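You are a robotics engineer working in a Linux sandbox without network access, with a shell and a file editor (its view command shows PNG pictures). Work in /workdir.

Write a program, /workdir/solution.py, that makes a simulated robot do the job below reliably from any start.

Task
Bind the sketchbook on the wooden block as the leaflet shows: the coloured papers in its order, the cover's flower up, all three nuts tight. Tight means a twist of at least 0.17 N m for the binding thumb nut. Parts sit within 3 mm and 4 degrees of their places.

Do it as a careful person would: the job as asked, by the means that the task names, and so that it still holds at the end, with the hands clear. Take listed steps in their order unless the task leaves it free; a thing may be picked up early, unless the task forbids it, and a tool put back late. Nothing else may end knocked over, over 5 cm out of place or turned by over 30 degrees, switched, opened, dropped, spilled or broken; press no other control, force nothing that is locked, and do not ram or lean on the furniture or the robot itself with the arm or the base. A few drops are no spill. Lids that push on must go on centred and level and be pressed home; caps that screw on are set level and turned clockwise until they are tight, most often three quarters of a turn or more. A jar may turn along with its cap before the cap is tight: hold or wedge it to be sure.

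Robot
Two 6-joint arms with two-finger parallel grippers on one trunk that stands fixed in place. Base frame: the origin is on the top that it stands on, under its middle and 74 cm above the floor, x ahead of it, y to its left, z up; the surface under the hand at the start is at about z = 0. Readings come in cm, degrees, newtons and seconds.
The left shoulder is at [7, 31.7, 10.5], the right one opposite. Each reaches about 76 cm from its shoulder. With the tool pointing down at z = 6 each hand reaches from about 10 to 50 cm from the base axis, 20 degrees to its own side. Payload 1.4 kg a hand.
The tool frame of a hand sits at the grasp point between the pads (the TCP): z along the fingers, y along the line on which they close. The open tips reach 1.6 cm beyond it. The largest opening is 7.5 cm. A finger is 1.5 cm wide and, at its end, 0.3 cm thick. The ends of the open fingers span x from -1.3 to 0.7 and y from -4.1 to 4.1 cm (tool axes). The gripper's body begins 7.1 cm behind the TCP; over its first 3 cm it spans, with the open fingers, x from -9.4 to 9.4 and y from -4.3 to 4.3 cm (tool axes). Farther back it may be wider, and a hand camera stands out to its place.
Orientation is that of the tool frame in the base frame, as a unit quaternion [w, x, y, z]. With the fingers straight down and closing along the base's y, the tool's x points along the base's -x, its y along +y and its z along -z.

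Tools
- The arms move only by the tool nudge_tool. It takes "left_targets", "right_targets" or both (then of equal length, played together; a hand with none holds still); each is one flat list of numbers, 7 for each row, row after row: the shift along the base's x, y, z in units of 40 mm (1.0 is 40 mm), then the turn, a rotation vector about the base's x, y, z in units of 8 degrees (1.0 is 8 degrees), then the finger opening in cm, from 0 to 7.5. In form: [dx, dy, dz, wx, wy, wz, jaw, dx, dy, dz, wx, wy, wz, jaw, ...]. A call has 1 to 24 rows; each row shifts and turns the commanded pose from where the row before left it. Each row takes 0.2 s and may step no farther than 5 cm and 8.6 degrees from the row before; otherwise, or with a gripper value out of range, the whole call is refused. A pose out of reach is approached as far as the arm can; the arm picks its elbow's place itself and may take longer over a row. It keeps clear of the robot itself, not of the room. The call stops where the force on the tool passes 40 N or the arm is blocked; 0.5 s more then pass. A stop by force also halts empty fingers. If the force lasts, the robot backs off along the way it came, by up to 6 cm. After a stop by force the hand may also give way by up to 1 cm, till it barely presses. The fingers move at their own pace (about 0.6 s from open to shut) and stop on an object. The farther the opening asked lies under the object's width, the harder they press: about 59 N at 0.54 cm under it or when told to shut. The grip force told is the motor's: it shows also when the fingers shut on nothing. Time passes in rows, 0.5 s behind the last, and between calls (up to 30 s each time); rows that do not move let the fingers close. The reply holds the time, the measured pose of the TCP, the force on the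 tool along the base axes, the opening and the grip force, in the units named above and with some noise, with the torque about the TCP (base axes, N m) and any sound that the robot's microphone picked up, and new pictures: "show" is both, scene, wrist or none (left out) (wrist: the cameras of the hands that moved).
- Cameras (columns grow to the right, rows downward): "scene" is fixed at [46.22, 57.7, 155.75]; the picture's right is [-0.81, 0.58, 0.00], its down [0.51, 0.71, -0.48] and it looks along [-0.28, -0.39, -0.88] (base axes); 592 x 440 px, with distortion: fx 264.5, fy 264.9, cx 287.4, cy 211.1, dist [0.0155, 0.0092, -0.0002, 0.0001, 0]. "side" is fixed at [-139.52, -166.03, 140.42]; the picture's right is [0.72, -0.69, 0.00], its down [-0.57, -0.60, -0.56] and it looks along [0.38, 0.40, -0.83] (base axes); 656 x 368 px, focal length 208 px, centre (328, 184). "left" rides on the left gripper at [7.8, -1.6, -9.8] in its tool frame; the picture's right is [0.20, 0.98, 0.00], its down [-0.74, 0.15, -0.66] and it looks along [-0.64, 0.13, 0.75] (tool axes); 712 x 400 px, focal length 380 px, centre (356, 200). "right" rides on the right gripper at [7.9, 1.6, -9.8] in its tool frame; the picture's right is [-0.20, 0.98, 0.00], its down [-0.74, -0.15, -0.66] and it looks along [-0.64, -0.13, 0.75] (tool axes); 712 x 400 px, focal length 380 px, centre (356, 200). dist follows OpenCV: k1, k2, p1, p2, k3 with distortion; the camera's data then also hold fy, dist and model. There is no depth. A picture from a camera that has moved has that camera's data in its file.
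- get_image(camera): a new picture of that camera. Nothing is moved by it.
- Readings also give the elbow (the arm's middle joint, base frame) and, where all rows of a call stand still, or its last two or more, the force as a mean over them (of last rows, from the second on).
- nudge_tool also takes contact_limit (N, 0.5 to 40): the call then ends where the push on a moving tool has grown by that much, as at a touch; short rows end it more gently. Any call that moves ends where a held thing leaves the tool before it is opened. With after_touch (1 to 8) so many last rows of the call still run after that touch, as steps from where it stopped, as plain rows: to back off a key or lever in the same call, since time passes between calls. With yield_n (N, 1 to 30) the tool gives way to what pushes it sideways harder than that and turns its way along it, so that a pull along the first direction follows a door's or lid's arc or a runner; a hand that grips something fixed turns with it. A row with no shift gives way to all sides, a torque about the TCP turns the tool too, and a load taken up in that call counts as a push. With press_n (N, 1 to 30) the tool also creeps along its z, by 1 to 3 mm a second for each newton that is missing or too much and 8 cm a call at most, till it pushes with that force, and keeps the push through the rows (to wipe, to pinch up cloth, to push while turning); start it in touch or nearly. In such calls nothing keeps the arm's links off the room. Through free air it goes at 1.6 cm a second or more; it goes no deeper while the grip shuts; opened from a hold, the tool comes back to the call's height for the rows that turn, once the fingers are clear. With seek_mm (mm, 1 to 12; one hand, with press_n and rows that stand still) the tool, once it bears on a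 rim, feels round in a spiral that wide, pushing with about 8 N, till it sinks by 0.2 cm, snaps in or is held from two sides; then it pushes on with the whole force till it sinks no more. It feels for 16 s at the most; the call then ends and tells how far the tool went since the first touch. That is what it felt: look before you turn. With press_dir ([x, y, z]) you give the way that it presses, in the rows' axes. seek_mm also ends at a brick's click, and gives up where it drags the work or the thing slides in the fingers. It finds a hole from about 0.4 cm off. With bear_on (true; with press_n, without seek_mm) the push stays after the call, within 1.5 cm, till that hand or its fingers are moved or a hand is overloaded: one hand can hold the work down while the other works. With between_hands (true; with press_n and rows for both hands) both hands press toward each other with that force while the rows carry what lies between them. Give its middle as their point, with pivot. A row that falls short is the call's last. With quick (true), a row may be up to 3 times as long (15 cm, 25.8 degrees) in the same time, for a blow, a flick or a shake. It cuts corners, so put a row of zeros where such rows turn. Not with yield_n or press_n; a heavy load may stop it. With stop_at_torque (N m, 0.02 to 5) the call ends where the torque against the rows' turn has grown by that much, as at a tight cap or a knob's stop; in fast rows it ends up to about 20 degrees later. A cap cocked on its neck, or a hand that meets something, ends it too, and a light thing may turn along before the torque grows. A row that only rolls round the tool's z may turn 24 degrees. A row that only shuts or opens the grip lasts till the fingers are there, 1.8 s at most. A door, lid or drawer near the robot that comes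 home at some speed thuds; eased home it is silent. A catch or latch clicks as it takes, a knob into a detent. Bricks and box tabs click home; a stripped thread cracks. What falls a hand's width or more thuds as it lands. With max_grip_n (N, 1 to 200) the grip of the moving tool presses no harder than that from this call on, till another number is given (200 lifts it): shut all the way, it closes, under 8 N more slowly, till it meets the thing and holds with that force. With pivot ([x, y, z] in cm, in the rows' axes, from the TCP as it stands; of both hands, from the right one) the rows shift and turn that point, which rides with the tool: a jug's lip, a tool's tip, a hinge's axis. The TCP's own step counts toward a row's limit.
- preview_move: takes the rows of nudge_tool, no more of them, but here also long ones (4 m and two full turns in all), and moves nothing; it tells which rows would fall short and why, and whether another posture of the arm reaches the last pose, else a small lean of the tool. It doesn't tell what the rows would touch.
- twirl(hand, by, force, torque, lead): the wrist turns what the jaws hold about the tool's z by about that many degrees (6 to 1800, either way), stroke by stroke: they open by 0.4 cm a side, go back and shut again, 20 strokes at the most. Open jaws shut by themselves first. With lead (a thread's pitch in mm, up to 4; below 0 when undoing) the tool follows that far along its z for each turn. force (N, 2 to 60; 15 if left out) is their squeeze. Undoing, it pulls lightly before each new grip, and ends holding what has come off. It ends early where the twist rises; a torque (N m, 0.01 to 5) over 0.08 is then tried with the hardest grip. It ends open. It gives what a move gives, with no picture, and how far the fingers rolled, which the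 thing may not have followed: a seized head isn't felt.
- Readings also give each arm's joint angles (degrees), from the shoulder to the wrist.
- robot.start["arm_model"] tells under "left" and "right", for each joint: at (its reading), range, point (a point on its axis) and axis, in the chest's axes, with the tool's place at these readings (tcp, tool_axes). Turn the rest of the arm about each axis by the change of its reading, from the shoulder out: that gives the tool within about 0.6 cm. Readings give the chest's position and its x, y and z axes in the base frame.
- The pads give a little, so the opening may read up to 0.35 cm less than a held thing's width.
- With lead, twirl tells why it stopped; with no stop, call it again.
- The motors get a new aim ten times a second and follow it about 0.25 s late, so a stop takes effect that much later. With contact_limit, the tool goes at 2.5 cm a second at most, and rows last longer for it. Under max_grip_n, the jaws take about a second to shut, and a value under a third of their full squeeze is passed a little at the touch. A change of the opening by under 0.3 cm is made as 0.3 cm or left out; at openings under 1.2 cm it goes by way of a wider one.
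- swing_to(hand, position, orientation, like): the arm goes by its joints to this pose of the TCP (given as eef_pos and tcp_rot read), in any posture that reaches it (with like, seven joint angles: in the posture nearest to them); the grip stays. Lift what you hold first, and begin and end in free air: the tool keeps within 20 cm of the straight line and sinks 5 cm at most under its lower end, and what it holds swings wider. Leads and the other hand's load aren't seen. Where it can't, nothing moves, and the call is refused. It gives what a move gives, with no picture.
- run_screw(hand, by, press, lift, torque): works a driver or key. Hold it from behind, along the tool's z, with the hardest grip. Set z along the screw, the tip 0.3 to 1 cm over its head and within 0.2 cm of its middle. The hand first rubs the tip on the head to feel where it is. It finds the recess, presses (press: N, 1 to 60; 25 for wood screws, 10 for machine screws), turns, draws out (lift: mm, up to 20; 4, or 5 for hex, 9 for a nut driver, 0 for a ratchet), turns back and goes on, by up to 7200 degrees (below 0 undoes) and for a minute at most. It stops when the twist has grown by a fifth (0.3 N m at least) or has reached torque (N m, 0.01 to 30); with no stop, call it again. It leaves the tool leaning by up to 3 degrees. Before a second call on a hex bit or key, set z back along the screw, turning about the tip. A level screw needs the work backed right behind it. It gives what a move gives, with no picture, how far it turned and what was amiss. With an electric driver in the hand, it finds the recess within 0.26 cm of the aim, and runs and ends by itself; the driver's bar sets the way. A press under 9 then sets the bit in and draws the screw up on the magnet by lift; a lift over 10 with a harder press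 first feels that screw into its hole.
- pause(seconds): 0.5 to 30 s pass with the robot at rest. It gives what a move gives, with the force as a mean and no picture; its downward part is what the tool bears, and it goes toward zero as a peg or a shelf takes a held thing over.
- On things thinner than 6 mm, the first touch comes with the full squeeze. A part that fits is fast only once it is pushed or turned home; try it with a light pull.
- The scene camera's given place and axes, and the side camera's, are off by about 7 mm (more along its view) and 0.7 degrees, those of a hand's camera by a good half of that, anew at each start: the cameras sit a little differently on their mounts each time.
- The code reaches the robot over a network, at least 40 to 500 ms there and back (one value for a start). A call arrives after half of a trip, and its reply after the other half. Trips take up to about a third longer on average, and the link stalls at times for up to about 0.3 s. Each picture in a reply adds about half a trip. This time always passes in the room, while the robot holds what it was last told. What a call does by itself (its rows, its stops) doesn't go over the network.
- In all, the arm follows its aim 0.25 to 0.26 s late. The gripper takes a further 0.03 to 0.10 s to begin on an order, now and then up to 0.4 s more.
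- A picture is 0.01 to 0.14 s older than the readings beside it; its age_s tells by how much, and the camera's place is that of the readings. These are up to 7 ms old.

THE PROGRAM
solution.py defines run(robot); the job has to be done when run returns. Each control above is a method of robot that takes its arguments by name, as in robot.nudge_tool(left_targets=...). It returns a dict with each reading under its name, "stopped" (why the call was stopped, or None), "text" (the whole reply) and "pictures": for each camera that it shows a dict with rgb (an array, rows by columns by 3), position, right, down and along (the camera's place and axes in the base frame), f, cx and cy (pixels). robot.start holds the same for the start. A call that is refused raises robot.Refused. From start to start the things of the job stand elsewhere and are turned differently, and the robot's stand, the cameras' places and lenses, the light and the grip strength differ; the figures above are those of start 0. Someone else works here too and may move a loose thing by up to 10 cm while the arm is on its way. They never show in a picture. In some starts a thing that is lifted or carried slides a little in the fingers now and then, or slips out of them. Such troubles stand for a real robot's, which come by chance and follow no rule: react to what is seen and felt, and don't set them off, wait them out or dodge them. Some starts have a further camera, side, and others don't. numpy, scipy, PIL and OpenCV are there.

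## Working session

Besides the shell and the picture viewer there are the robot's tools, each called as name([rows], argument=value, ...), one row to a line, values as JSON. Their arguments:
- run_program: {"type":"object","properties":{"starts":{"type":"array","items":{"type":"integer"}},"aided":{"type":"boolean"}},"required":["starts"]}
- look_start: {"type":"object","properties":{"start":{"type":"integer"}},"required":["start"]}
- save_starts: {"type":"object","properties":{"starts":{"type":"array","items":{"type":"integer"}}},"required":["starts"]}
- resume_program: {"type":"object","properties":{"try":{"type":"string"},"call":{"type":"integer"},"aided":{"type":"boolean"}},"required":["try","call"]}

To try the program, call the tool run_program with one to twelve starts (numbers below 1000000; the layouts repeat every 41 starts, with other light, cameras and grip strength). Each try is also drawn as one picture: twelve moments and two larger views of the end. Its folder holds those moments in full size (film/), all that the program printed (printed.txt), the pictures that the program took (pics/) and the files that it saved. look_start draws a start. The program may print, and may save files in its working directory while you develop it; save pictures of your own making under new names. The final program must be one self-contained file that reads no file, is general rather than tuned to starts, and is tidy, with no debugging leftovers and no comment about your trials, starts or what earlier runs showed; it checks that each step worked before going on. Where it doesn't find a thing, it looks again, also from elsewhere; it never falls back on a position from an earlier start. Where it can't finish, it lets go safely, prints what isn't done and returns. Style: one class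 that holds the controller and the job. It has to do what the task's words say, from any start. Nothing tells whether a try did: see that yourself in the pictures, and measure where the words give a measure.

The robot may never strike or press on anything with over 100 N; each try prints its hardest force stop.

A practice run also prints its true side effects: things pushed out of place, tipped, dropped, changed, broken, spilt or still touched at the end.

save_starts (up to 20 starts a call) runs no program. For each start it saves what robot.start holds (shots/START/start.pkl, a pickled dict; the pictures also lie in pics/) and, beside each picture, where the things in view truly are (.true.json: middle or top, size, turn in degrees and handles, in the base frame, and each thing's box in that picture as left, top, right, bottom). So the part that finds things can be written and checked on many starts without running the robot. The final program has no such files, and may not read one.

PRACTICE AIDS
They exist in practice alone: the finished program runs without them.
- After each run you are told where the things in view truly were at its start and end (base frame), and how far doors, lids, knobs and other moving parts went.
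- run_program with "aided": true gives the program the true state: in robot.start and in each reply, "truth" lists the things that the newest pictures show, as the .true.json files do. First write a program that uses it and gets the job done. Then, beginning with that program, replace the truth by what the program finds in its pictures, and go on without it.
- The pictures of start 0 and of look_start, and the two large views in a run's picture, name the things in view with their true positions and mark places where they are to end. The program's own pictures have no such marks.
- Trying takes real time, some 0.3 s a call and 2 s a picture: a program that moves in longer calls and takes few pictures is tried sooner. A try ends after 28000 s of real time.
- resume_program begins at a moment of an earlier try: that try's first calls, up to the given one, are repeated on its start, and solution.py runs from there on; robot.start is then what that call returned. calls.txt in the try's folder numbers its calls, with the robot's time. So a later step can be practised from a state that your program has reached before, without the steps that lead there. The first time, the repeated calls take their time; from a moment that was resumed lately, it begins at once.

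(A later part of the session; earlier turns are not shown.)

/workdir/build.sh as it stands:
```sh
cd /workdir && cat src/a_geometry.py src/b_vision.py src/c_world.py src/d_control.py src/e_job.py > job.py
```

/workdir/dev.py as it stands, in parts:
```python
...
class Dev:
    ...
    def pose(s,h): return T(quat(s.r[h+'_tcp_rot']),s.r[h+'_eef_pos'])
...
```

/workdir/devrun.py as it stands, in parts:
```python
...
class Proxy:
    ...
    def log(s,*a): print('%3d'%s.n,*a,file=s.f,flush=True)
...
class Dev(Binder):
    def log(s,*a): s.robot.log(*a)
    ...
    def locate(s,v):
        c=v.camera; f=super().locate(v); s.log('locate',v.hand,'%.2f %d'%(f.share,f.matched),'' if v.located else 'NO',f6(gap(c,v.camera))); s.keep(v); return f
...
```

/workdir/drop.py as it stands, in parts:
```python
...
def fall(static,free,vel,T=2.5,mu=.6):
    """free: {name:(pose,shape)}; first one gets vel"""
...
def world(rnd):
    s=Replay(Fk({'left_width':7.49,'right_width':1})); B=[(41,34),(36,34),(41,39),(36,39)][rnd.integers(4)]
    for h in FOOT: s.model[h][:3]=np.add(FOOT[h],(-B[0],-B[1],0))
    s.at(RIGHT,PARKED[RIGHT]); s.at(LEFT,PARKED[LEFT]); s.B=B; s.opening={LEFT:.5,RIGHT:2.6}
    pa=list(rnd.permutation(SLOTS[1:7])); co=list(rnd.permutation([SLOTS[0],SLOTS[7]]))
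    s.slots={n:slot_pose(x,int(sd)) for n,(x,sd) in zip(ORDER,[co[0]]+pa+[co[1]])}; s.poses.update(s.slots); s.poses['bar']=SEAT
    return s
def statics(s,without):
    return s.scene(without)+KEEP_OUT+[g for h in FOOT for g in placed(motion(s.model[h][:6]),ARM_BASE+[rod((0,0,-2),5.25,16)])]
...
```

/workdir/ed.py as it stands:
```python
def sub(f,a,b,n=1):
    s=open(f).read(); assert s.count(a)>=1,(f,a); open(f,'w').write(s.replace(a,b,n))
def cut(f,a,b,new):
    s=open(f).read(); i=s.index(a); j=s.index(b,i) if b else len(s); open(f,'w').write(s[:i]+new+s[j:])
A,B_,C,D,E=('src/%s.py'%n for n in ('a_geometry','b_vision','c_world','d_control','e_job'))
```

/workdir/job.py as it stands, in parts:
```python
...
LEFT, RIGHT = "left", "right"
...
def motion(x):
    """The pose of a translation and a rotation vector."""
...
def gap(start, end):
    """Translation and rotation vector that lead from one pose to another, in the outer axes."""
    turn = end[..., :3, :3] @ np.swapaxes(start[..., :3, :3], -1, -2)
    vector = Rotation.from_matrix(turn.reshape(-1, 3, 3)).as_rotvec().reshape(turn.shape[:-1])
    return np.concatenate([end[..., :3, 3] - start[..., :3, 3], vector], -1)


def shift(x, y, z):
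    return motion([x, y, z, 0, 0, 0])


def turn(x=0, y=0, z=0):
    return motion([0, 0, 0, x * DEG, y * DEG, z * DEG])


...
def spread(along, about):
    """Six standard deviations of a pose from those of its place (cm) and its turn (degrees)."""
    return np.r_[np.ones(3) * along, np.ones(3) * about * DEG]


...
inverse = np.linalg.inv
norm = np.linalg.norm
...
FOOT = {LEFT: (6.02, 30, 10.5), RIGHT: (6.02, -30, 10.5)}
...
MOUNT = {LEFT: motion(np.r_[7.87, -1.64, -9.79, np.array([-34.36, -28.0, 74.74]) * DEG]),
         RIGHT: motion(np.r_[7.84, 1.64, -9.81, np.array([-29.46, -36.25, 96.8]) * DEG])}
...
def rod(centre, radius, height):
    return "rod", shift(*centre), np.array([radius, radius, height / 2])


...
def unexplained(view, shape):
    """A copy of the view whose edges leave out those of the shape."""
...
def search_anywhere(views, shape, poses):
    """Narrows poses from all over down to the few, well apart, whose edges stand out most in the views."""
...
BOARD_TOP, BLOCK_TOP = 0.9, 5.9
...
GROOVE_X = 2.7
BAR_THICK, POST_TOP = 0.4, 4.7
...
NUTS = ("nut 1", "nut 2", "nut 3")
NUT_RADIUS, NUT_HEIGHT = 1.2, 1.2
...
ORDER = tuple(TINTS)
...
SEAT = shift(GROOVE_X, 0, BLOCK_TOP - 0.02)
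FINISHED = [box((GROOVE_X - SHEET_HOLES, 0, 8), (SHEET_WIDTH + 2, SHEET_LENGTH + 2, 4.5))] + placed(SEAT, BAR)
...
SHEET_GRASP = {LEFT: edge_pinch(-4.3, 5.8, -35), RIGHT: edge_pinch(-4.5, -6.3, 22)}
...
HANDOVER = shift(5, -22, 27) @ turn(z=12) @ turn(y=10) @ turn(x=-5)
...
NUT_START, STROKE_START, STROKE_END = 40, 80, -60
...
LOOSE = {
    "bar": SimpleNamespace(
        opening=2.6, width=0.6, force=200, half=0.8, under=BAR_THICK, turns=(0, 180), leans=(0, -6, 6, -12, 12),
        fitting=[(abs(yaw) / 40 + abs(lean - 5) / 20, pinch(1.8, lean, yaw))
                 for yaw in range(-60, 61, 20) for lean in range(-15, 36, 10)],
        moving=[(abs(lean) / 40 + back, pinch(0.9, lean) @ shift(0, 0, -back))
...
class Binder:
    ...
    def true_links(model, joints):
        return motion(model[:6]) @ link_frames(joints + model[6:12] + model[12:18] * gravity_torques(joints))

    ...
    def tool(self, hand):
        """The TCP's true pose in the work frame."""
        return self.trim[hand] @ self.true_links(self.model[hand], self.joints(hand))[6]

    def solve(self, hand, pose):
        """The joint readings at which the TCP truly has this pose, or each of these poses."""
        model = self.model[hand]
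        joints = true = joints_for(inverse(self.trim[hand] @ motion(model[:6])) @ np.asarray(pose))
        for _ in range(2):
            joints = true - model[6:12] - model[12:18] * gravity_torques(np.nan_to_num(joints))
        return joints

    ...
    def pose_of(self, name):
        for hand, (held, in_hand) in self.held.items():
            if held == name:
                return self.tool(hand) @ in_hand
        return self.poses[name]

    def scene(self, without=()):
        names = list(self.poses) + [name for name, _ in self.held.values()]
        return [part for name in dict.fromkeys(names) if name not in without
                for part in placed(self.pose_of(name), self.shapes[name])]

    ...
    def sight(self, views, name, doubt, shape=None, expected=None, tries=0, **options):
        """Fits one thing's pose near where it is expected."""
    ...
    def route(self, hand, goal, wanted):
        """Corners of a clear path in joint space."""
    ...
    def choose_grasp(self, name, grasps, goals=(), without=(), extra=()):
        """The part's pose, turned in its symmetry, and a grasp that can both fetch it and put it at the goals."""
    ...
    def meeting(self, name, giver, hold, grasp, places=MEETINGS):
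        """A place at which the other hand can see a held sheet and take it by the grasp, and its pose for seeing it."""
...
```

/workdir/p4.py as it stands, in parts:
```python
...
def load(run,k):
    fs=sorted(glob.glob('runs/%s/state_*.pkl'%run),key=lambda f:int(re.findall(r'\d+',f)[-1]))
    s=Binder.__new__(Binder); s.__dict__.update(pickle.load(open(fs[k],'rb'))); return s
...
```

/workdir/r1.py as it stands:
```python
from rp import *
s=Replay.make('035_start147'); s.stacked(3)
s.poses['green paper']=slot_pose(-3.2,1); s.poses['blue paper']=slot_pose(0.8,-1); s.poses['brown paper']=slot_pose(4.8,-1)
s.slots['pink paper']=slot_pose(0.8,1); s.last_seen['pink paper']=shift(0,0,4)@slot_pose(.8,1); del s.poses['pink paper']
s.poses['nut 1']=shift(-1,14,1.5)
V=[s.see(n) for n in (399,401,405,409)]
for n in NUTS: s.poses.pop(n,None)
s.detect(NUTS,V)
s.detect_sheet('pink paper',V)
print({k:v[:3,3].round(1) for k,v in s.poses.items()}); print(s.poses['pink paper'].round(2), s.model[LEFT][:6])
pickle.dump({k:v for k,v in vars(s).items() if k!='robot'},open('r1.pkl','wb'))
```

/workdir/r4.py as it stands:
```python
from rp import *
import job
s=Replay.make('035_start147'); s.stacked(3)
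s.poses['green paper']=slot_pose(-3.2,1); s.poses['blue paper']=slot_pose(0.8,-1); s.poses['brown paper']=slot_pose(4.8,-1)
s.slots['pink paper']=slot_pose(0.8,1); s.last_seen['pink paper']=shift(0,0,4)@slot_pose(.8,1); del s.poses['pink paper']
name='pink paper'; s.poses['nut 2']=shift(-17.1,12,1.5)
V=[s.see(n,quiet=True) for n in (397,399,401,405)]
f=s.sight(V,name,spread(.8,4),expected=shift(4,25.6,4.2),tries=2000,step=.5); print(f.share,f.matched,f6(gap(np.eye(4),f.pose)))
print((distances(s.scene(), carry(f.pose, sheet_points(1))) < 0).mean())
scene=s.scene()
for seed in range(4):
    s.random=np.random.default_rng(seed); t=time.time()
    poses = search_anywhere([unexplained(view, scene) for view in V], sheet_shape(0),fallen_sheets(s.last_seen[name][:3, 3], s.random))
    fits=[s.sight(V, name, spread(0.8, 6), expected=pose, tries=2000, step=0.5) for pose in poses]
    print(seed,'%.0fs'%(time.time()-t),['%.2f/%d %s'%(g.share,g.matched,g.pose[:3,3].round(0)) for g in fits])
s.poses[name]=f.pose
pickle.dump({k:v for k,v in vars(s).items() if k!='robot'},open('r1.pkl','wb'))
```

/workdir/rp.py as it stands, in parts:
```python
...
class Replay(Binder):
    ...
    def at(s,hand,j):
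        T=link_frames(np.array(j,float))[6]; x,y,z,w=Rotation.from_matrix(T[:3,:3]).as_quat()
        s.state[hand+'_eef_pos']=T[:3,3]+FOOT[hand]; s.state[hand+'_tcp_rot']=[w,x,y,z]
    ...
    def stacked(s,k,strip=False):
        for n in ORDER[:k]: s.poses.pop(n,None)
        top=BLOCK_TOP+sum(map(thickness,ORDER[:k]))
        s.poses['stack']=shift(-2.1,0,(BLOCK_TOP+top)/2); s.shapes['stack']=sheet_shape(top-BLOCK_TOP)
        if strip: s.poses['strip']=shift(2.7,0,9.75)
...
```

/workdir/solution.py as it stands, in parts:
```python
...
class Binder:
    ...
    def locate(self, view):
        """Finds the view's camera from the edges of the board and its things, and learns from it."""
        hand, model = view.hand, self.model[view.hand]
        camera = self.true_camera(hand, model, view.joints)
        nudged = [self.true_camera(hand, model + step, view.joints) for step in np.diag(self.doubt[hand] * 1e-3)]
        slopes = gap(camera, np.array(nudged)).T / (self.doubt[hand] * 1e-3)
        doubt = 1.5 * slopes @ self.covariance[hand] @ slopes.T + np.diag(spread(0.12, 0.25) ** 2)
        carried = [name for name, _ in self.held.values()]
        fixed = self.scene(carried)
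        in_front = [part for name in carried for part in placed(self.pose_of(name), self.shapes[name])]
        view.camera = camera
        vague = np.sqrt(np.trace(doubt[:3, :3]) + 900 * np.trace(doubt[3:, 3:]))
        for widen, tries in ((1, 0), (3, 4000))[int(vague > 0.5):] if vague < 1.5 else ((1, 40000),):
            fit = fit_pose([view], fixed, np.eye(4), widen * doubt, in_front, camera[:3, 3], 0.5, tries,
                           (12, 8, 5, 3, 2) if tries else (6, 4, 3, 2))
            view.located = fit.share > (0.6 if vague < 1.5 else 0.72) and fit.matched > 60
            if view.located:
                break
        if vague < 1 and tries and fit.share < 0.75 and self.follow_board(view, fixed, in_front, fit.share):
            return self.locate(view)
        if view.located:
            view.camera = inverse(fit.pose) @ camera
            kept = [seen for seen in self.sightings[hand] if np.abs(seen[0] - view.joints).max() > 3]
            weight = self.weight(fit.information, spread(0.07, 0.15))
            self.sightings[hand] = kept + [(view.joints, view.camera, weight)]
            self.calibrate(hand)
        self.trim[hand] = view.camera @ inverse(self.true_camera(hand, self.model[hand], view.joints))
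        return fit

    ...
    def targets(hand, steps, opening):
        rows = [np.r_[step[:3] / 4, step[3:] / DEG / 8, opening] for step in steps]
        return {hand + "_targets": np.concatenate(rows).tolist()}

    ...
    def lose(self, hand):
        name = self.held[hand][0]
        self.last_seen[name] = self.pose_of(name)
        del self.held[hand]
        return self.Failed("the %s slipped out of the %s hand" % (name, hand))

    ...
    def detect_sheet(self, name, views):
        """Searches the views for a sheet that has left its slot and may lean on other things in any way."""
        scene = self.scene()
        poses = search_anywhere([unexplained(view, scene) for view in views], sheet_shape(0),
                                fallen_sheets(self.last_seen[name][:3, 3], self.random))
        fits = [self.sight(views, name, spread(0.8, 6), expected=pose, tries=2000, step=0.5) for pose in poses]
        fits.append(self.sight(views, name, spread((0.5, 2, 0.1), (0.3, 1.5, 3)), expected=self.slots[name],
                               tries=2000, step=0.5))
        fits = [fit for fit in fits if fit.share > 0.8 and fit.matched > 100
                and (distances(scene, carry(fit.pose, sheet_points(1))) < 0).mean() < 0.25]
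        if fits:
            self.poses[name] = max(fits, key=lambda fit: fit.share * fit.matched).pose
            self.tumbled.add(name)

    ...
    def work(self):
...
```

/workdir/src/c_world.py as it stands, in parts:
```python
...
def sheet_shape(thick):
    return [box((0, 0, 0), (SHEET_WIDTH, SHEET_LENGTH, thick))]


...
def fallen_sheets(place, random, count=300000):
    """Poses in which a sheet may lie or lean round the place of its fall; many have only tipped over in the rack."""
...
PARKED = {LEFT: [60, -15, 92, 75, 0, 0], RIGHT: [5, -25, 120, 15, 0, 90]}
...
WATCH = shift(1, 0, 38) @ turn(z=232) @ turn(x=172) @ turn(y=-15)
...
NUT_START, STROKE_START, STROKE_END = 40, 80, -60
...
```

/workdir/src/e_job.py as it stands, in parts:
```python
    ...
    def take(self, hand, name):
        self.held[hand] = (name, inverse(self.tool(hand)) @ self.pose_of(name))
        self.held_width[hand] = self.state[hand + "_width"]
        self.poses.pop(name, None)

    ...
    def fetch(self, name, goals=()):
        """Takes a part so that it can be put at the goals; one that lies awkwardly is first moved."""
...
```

```bash
cd /workdir && cat > r7.py <<'E'
from drop import *
import job
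L=pickle.load(open('layouts.pkl','rb')); new=job.hand_balls
def old(h,o): b=new(h,o); return b[b[:,0]!=-8.6]
def setB(s,B):
    for h in FOOT: s.model[h][:3]=np.add(FOOT[h],(-B[0],-B[1],0))
on_tip=shift(GROOVE_X,0,BLOCK_TOP+POST_TOP+NUT_HEIGHT/2)@turn(z=NUT_START)
for k in range(int(sys.argv[1]),int(sys.argv[2])):
    B,nuts,bar=L[k]; out=[]
    for hb in (old,new):
        job.hand_balls=hb; s=world(np.random.default_rng(0)); setB(s,B); r=[]
        for n,(p,t) in zip(NUTS,nuts): s.poses[n]=shift(*p) if t<10 else shift(*p)@turn(y=-t)
        p,yaw,t=bar[0]; s.poses['bar']=shift(p[0],p[1],p[2]-2.15)@turn(z=yaw-90)
        f=lambda c: 'N' if c is None else tuple((c[0]@c[1])[:3,:3].round(1)[:2,1:].ravel())
        r.append(f(s.choose_grasp('bar',LOOSE['bar'].fitting,[SEAT,shift(0,0,3)@SEAT])))
        s.poses['bar']=SEAT
        for n in NUTS[:len(nuts)]:
            c=s.choose_grasp(n,LOOSE[n].fitting,without=ORDER,extra=FINISHED); r.append(f(c))
            if c is None: r.append('mv'+str(s.choose_grasp(n,LOOSE[n].moving) is not None))
        if k in (0,1,2,3,4,5,6,7):
            for n in ORDER[:1]:
                s.held={LEFT:(n,inverse(SHEET_GRASP[LEFT]))}; r.append(s.meeting(n,LEFT,SHEET_GRASP[LEFT],SHEET_GRASP[RIGHT],HANDOVER[None]) is not None); s.held={}
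        out.append(r)
    print(k,B[:2],'same' if out[0]==out[1] else 'DIFF',[x if isinstance(x,(str,bool)) else 'ok' for x in out[0]],[x if isinstance(x,(str,bool)) else 'ok' for x in out[1]],flush=True)
E
export OMP_NUM_THREADS=1 OPENBLAS_NUM_THREADS=1; (python3 r7.py 0 21 > o0.txt 2>&1 & python3 r7.py 21 41 > o1.txt 2>&1; wait); cat o0.txt o1.txt | grep "DIFF\|N\|False\|Err"; cat o0.txt o1.txt | grep -c same
```

```text
0 [41. 34.] DIFF ['ok', 'ok', 'ok', True] ['ok', 'ok', 'ok', True]
6 [41. 34.] same ['ok', 'N', 'mvTrue', 'ok', True] ['ok', 'N', 'mvTrue', 'ok', True]
8 [41. 34.] same ['ok', 'ok', 'N', 'mvTrue'] ['ok', 'ok', 'N', 'mvTrue']
14 [36. 34.] DIFF ['ok', 'ok', 'N', 'mvTrue'] ['ok', 'ok', 'N', 'mvTrue']
15 [41. 34.] DIFF ['ok', 'ok', 'ok', 'N', 'mvTrue'] ['ok', 'ok', 'ok', 'N', 'mvTrue']
17 [36. 39.] same ['ok', 'ok', 'N', 'mvTrue'] ['ok', 'ok', 'N', 'mvTrue']
19 [41. 34.] DIFF ['ok'] ['ok']
20 [41. 34.] DIFF ['ok', 'ok'] ['ok', 'ok']
IndexError: list index out of range
19
```

```bash
cd /workdir && sed -i 's/p,yaw,t=bar\[0\];/p,yaw,t=bar[0] if bar else ((-15,15,3.5),90,0);/' r7.py; export OMP_NUM_THREADS=1 OPENBLAS_NUM_THREADS=1; (python3 r7.py 24 33 > o0.txt 2>&1 & python3 r7.py 33 41 > o1.txt 2>&1; wait); cat o0.txt o1.txt | grep "DIFF\|N\|False\|Err"; cat o0.txt o1.txt | grep -c same
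cat > dropn.py <<'E'
from drop import *
NB=[rod((0,0,.14),1.2,.72),rod((0,0,0),.68,1.2)]
on_tip=shift(GROOVE_X,0,BLOCK_TOP+POST_TOP+NUT_HEIGHT/2)@turn(z=NUT_START)
L=pickle.load(open('layouts.pkl','rb'))
class K(Replay):
    """kinematic stand-in: grasps always work, releases are simulated"""
    def grasp(s,name,g):
        s.at(LEFT,s.solve(LEFT,s.poses[name]@g)); s.state['left_width']=2.2; s.tr.append('g%.0f/%.0f'%(np.degrees(np.arccos(-g[2,2])),np.degrees(np.arccos(-s.tool(LEFT)[2,2])))); s.take(LEFT,name); return True
    def travel(s,h,P,**k): s.at(h,s.solve(h,P))
    def line(s,h,P,**k): s.at(h,s.solve(h,P)); return True
    def lift(s,h,by,**k): s.at(h,s.solve(h,shift(0,0,by)@s.tool(h))); return True
    def back_off(s,*a): pass
    def jaws(s,*a,**k): pass
    def look(s,h): pass
    def watch_held(s,*a): return s.pose_of(s.held[LEFT][0])
    def still_there(s,n): return True
    def sight_nut(s,v,name,*a,**k): return SimpleNamespace(share=1,pose=s.true)
    def let_go(s,h,o,lands=None):
        n=s.held[h][0]; P=s.pose_of(n)@motion(s.random.normal(0,spread(.02,2))); P[2,3]+=.05; del s.held[h]; s.true=s.settle(n,P,np.zeros(6)); s.poses[n]=s.true
        s.tr.append('put%.0f>%.0f'%(np.degrees(np.arccos(P[2,2])),np.degrees(np.arccos(np.clip(s.true[2,2],-1,1)))))
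    def settle(s,n,P,v): return fall(statics(s,[n]),{n:(P,NB)},v,T=2,mu=.6)[n]
    def find(s,n): s.poses[n]=s.last_seen[n]
    def shove(s,n): r=super().shove(n); s.tr.append('shove%d'%r); return r
for seed in range(int(sys.argv[1]),int(sys.argv[2])):
    rnd=np.random.default_rng(seed); s=world(rnd); s.__class__=K; s.tr=[]; s.stacked(8,True); n='nut 1'
    ns=[p for B,nuts,_ in L.values() for p,t in nuts if tuple(B[:2])==s.B]; s.poses[n]=shift(*ns[rnd.integers(len(ns))])
    goals=[on_tip@shift(0,0,2),on_tip@turn(z=STROKE_END-NUT_START)]
    c=s.choose_grasp(n,LOOSE[n].fitting,goals)
    if not c: continue
    s.poses[n]=c[0]; s.grasp(n,c[1]); s.lift(LEFT,4); cs=s.route(LEFT,s.solve(LEFT,WATCH@inverse(MOUNT[LEFT])),2.)
    pts=np.vstack([np.linspace(a,b,int(np.abs(a-b).max()/2)+2) for a,b in zip(cs,cs[1:])]); i=int(rnd.uniform(0,.9)*(len(pts)-1)); s.at(LEFT,pts[i])
    d=np.diff(s.true_links(s.model[LEFT],pts[i:i+2])[:,6,:3,3],axis=0)[0]; P=s.pose_of(n); del s.held[LEFT]
    P=s.poses[n]=s.settle(n,P,np.r_[d/(norm(d)+1e-6)*.12,rnd.normal(0,8,3)]); s.tr=[]; t=time.time(); s.at(LEFT,PARKED[LEFT])
    try: s.fetch(n,goals); r='OK'
    except s.Failed as e: r='FAIL '+str(e)
    print(seed,s.B,P[:3,3].round(1),'t%.0f'%np.degrees(np.arccos(np.clip(P[2,2],-1,1))),r,' '.join(s.tr),'%.0fs'%(time.time()-t),flush=True)
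E
(timeout 450 python3 dropn.py 0 60 > o0.txt 2>&1 & timeout 450 python3 dropn.py 60 120 > o1.txt 2>&1; wait); cat o0.txt o1.txt | wc -l;  cat o0.txt o1.txt | sed -E 's/ +/ /g; s/\[ /[/g' | grep -v "t0 OK g[0-9/]* [0-9]*s" | cut -c1-170
```

```text
24 [36. 34.] DIFF ['ok', 'N', 'mvTrue', 'N', 'mvTrue'] ['ok', 'N', 'mvTrue', 'N', 'mvTrue']
25 [41. 34.] same ['ok', 'N', 'mvTrue', 'ok', 'ok'] ['ok', 'N', 'mvTrue', 'ok', 'ok']
30 [41. 39.] same ['ok', 'ok', 'N', 'mvTrue'] ['ok', 'ok', 'N', 'mvTrue']
31 [41. 34.] same ['ok', 'ok', 'N', 'mvTrue', 'ok'] ['ok', 'ok', 'N', 'mvTrue', 'ok']
36 [41. 34.] DIFF ['ok'] ['ok']
37 [41. 34.] same ['ok', 'N', 'mvTrue', 'ok'] ['ok', 'N', 'mvTrue', 'ok']
38 [36. 34.] DIFF ['ok', 'ok'] ['ok', 'ok']
39 [41. 34.] same ['ok', 'N', 'mvTrue'] ['ok', 'N', 'mvTrue']
14
104
0 (36, 39) [-4.6 0.4 10.1] t180 OK g119/61 put90>90 g63/28 put12>0 g14/14 1s
2 (36, 39) [9.8 11.2 1.8] t115 FAIL there is no way to grasp the nut 1 shove1 shove0 4s
3 (36, 39) [-9.5 -0.3 1.5] t180 OK g126/54 put88>90 g63/29 put12>0 g14/14 3s
5 (41, 39) [-8.6 16.5 1.6] t16 OK g14/28 0s
6 (36, 34) [-7.8 9. 1.5] t180 OK g133/47 put89>90 g70/20 put19>0 g14/14 2s
7 (36, 39) [-2.6 3.2 10.1] t180 OK g119/61 put88>90 g70/20 put21>0 g14/14 1s
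9 (36, 34) [-1.2 -0.1 10.1] t180 OK g119/61 put91>90 g63/29 put13>0 g14/14 1s
10 (36, 39) [-21.1 4.1 2.1] t90 OK g49/41 put1>0 g14/14 0s
12 (41, 39) [-9.9 15.4 1.7] t24 OK g21/6 put3>0 g14/14 0s
13 (36, 39) [-69. 44.3 1.2] t90 OK g46/54 put10>0 g14/14 1s
15 (36, 39) [1.8 18.4 1.7] t21 OK g0/21 put3>0 g14/14 1s
16 (41, 39) [-2.3 4.2 10.2] t10 OK g14/24 0s
18 (36, 39) [23.2 33.1 1.2] t90 FAIL there is no way to grasp the nut 1 shove0 0s
20 (36, 39) [-7.2 33.8 1.7] t21 OK g28/13 put3>0 g14/14 0s
21 (36, 34) [-3.7 12.5 2.1] t90 OK g63/29 put12>0 g14/14 0s
23 (41, 34) [-0.6 3.5 10.7] t90 OK g84/11 put45>0 g14/14 1s
25 (41, 39) [-12. 19.8 1.7] t19 OK g0/19 put3>0 g14/14 1s
28 (41, 39) [-12.1 23. 1.8] t36 OK g21/17 put3>0 g14/14 0s
29 (36, 39) [-18.6 12.3 1.5] t3 OK g14/13 0s
30 (41, 34) [5.9 -20.6 1.5] t180 OK g140/40 put97>90 g84/10 put31>0 g14/14 6s
32 (36, 39) [6.1 -0.6 1.5] t180 FAIL there is no way to grasp the nut 1 shove0 10s
33 (36, 39) [-10.6 -7.2 1.7] t22 OK g35/13 put5>0 g14/14 4s
34 (41, 34) [-5.4 -10.6 1.5] t180 OK g133/47 put88>90 g91/12 put47>0 g14/14 3s
35 (41, 34) [1.2 12.6 1.6] t8 OK g14/11 0s
36 (36, 34) [-5.8 6. 10.3] t25 OK g21/13 put1>0 g14/14 1s
37 (41, 34) [-10.3 14.3 1.5] t180 OK g126/54 put86>90 g84/14 put29>0 g14/14 2s
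38 (41, 34) [-18.9 -4.2 1.6] t13 OK g14/7 0s
39 (36, 39) [-54.6 23.6 1.2] t90 OK g84/15 put32>0 g14/14 1s
40 (41, 39) [0.8 5.3 10.3] t165 OK g133/62 put88>90 g91/12 put47>0 g14/14 2s
41 (41, 39) [-9.7 -3.1 2.1] t90 OK shove1 g70/20 put20>0 g14/14 10s
42 (41, 34) [-14.6 18.7 1.8] t36 OK g14/23 put4>0 g14/14 1s
45 (36, 39) [-12.1 -2.2 1.5] t180 OK g133/47 put88>90 g63/29 put12>0 g14/14 2s
47 (41, 34) [-11.5 -8.8 2.1] t90 OK g77/19 put43>0 g14/14 2s
48 (41, 34) [-43.5 16.1 1.2] t90 OK g70/21 put24>0 g14/14 1s
50 (36, 39) [-20.2 13.3 1.6] t12 OK g14/4 1s
51 (36, 34) [-22.7 -4.8 0.6] t0 OK shove1 g7/7 34s
52 (36, 39) [-0.1 2.2 10.2] t12 OK g14/9 0s
53 (36, 39) [-11.6 5.2 1.5] t180 OK g126/54 put88>90 g70/20 put21>0 g14/14 2s
55 (36, 39) [-10.4 9.3 1.6] t9 OK g0/9 1s
56 (36, 34) [-12.4 20.3 1.5] t180 OK g126/54 put88>90 g63/29 put12>0 g14/14 2s
58 (41, 39) [-17. 11.6 1.7] t23 OK g0/23 put3>0 g14/14 1s
60 (41, 34) [0.3 0.5 10.2] t10 OK g21/12 0s
61 (36, 34) [-12.5 4.6 1.5] t180 OK g133/47 put91>90 g63/29 put13>0 g14/14 2s
62 (36, 34) [-0.8 5.8 10.1] t180 OK g119/61 put88>90 g63/29 put12>0 g14/14 1s
63 (36, 34) [-12.9 6.3 1.7] t17 OK g0/17 put1>0 g14/14 1s
66 (36, 39) [-2.4 -18.2 1.5] t180 OK g133/47 put88>90 g63/29 put12>0 g14/14 2s
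67 (36, 39) [-61. 22.5 1.2] t90 OK g84/14 put29>0 g14/14 1s
68 (36, 34) [-6.9 -19.9 2.1] t90 OK g70/24 put31>0 g14/14 4s
69 (41, 34) [-0.3 12.3 1.5] t4 OK g14/10 0s
71 (36, 39) [-15. 2.5 1.5] t4 OK g14/12 0s
72 (36, 39) [-1.5 -18.5 2.1] t90 OK g84/9 put30>0 g14/14 0s
73 (36, 39) [3.7 13. 1.5] t180 OK g133/47 put90>90 g63/29 put7>0 g14/14 1s
74 (41, 34) [-7.6 -14.1 1.5] t180 OK g133/47 put88>90 g91/15 put42>0 g14/14 2s
77 (41, 34) [-8.7 13.6 1.6] t12 OK g21/13 0s
78 (41, 39) [4.5 14.2 2.1] t90 OK g70/21 put29>0 g14/14 1s
79 (41, 34) [0.3 12.4 1.5] t180 OK g133/47 put90>90 g91/13 put41>0 g14/14 2s
80 (36, 39) [-22.7 -9.7 0.6] t0 OK shove1 g7/7 24s
81 (41, 34) [-11.9 -7.4 1.6] t11 OK g7/18 put1>0 g14/14 2s
82 (41, 39) [0.6 3.5 10.7] t90 OK g28/62 put3>0 g14/14 1s
83 (41, 39) [-8.7 17.2 1.8] t36 OK g28/14 put3>0 g14/14 1s
84 (41, 39) [-4.6 0.7 10.1] t180 OK g119/61 put88>90 g91/12 put47>0 g14/14 2s
85 (41, 39) [-1.1 -0.6 10.1] t180 OK g119/61 put88>90 g91/12 put47>0 g14/14 2s
86 (36, 39) [-4.2 -0.8 10.4] t36 OK g35/13 put3>0 g14/14 1s
87 (41, 39) [-11.3 7.2 1.8] t36 OK g63/32 put12>0 g14/14 3s
89 (36, 39) [0.8 14.7 1.5] t180 OK g133/47 put89>90 g70/20 put19>0 g14/14 2s
90 (41, 39) [-4.4 4.1 10.4] t36 OK g49/19 put3>0 g14/14 1s
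91 (41, 39) [0.1 6.3 10.2] t12 OK g21/22 0s
92 (36, 34) [-12.7 -27.6 1.5] t180 OK g133/47 put90>90 g63/28 put6>0 g14/14 2s
93 (36, 39) [-24.1 -5.8 0.6] t0 FAIL there is no way to grasp the nut 1 shove0 29s
95 (36, 34) [-12.1 9. 1.8] t33 OK g0/33 put1>0 g14/14 1s
96 (36, 39) [4.3 10.2 1.6] t14 OK g14/2 1s
97 (41, 34) [-17.5 2.5 1.6] t7 OK g14/8 0s
99 (36, 39) [-0.5 -17.5 1.6] t12 OK g14/4 0s
100 (36, 39) [-10.1 -5.9 1.5] t180 OK g133/47 put87>90 g70/21 put24>0 g14/14 5s
101 (36, 34) [9.9 -22.8 1.9] t104 OK shove1 g98/9 put61>0 g14/14 9s
102 (36, 34) [-12.3 9.5 1.5] t180 OK g126/54 put91>90 g63/29 put13>0 g14/14 2s
104 (41, 39) [-4.9 6.3 10.3] t27 OK g35/16 put3>0 g14/14 1s
105 (36, 34) [3.1 -1.7 10.6] t180 OK g119/61 put90>90 g63/28 put6>0 g14/14 1s
106 (41, 39) [-16.6 -22. 2.1] t90 OK g56/35 put19>0 g14/14 1s
107 (41, 34) [-23.8 19.5 0.6] t180 OK g133/47 put91>90 g91/13 put48>0 g14/14 3s
109 (41, 39) [-12.7 16.5 1.5] t180 OK g126/54 put88>90 g91/12 put47>0 g14/14 2s
110 (41, 39) [-14.4 19.9 1.5] t180 OK g126/54 put88>90 g91/12 put47>0 g14/14 2s
111 (36, 34) [-13. -0.3 1.6] t14 OK g14/28 1s
112 (41, 34) [-5.7 9.3 1.6] t14 OK g14/5 1s
114 (41, 34) [-1.3 -17.8 1.5] t180 OK g133/47 put89>90 g91/12 put45>0 g14/14 3s
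116 (41, 34) [-8.5 0.4 1.8] t36 OK g84/48 put25>0 g14/14 14s
117 (41, 34) [-86.9 44.6 1.2] t90 FAIL there is no way to grasp the nut 1 shove0 0s
```

```bash
cd /workdir && sed -e 's/(397,399,401,405)/(399,401,405,409)/; s/^pickle.dump.*//' r4.py > r8.py && python3 r8.py; sed -e 's/(397,399,401,405)/(409,412,415,417)/; s/^pickle.dump.*//' r4.py > r8.py && python3 r8.py
```

```text
0.951048951048951 408 [3.99 25.64 4.26 | 0.01 0.17 -5.05]
0.0
0 3s ['0.95/407 [ 4. 26.  4.]']
1 3s ['0.95/408 [ 4. 26.  4.]']
2 3s ['0.95/408 [ 4. 26.  4.]']
3 3s ['0.95/405 [ 4. 26.  4.]']
0.9358669833729216 394 [4.01 25.63 4.20 | 0.47 0.24 -4.94]
0.0
0 4s ['0.94/394 [ 4. 26.  4.]']
1 5s ['0.94/394 [ 4. 26.  4.]']
2 5s ['0.93/393 [ 4. 26.  4.]']
3 4s ['0.93/393 [ 4. 26.  4.]']
```

```bash
cd /workdir && python3 - <<'E'
src=open('r1.py').read().split("s.detect_sheet")[0]
exec(src)
name='pink paper'; scene=s.scene()
f=s.sight(V,name,spread(.8,4),expected=shift(4,25.6,4.2),tries=2000,step=.5); print(f.share,f.matched,f6(gap(np.eye(4),f.pose)))
for seed in range(6):
    s.random=np.random.default_rng(seed); t=time.time()
    poses = search_anywhere([unexplained(view, scene) for view in V], sheet_shape(0),fallen_sheets(s.last_seen[name][:3, 3], s.random))
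    fits=[s.sight(V, name, spread(0.8, 6), expected=pose, tries=2000, step=0.5) for pose in poses]
    print(seed,'%.0fs'%(time.time()-t),['%.2f/%d %s'%(g.share,g.matched,g.pose[:3,3].round(0)) for g in fits])
E
```

```text
399 0.55 484 False [0.02 0.12 0.04 | -0.14 -0.00 0.15]
401 0.61 451 True [0.12 -0.01 0.03 | 0.07 0.14 0.07]
405 0.60 432 False [-0.11 0.02 -0.01 | -0.06 -0.11 -0.07]
409 0.60 550 False [0.00 0.00 0.00 | -0.00 -0.00 0.00]
0.765807962529274 327 [4.01 25.58 4.14 | 0.63 0.24 -4.89]
0 6s ['0.76/325 [ 4. 26.  4.]']
1 5s ['0.76/324 [ 4. 26.  4.]']
2 4s ['0.76/324 [ 4. 26.  4.]']
3 5s ['0.76/323 [ 4. 26.  4.]']
4 5s ['0.76/323 [ 4. 26.  4.]']
5 5s ['0.76/323 [ 4. 26.  4.]']
```

```bash
cd /workdir && python3 - <<'E'
from ed import *
sub(D,"""            return self.locate(view)
        if view.located:
""","""            return self.locate(view)
        # A fallen sheet hides many of the edges that are looked for.
        view.located |= vague < 1 and fit.share > 0.45 and fit.matched > 250
        if view.located:
""")
sub(E,"fit.share > 0.8 and fit.matched > 100","fit.share > 0.77 and fit.matched > 100")
E
sh build.sh; python3 r1.py 2>&1 | tail -8
cat > drop_stub.py <<'E'
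import sys; sys.path.insert(0,'/workdir')
from devrun import *
class T(Dev):
    """dev only: lets go of things on their way, to practise the recovery"""
    armed=None
    def take(s,hand,name):
        super().take(hand,name)
        p,rows=(.6,(5,34)) if name in ORDER else (.85,(4,24)) if name in NUTS else (.5,(4,22))
        if hand==LEFT and name not in s.done and (name in ORDER+('bar','strip') or 'strip' in s.threaded):
            s.done.add(name); s.armed=int(s.rnd.integers(*rows)) if s.rnd.random()<p else None
    def align(s,*a,**k):
        s.armed=None; return super().align(*a,**k)
    def play(s,hand,steps,**o):
        if hand==RIGHT and s.armed is not None and LEFT in s.held and norm(s.pose_of(s.held[LEFT][0])[:3,3]-HANDOVER[:3,3])<3: s.armed=None
        if hand!=LEFT or s.armed is None or LEFT not in s.held: return super().play(hand,steps,**o)
        if len(steps)<=s.armed:
            s.armed-=len(steps); return super().play(hand,steps,**o)
        k=s.armed; s.armed=None; super().play(hand,steps[:max(k-3,0)],**o); name=s.held[LEFT][0]
        s.opening[LEFT]=s.state['left_width']+.9
        r=s.targets(LEFT,list(steps[max(k-3,0):k])+[np.zeros(6)][:k==0],0)['left_targets']+s.targets(LEFT,steps[k:k+3],s.opening[LEFT])['left_targets']
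        s.state=s.robot.nudge_tool(left_targets=r); s.log('DROPPED',name,'at',s.pose_of(name)[:3,3]); s.robot.pause(seconds=.7); raise s.lose(LEFT)
    def attempt(s,step):
        s.nt=5; super().attempt(step)
    def steps(s): return [x for x in super().steps() if not x[0].startswith('tight')]
def run(robot):
    s=T(Proxy(robot)); s.robot.cap=4200; s.done=set(); s.rnd=np.random.default_rng(int(robot.start['pictures']['left']['rgb'].sum())%99991)
    try: s.work()
    except Exception: traceback.print_exc(limit=-3,file=sys.stdout)
E
cp drop_stub.py solution.py; rm -rf src_v10; cp -r src src_v10
```

```text
401 0.61 451 True [0.05 -0.14 -0.03 | 0.16 0.15 -0.13]
405 0.60 434 True [-0.17 0.10 -0.03 | 0.01 -0.12 0.05]
409 0.60 550 True [0.20 -0.10 -0.00 | 0.01 0.05 -0.17]
{'board': array([0., 0., 0.]), 'block': array([0., 0., 0.]), 'strip': array([-15.5, -27. ,   2.2]), 'blue paper': array([  0.8, -25.5,   6.8]), 'green paper': array([-3.2, 25.5,  6.8]), 'brown paper': array([  4.8, -25.5,   6.8]), 'front cover': array([-7.2, 25.5,  6.8]), 'bar': array([2.7, 0. , 5.9]), 'stack': array([-2.1,  0. ,  6.6]), 'nut 1': array([-17. ,  12. ,   1.5]), 'nut 2': array([-3.7, 13.5,  1.5]), 'pink paper': array([ 4. , 25.6,  4.3])}
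[[-1.    0.09 -0.    3.99]
 [ 0.09  1.    0.   25.64]
 [ 0.   -0.   -1.    4.26]
 [ 0.    0.    0.    1.  ]] [-29.75  -4.4   10.51  -0.    -0.02  -0.01]
```

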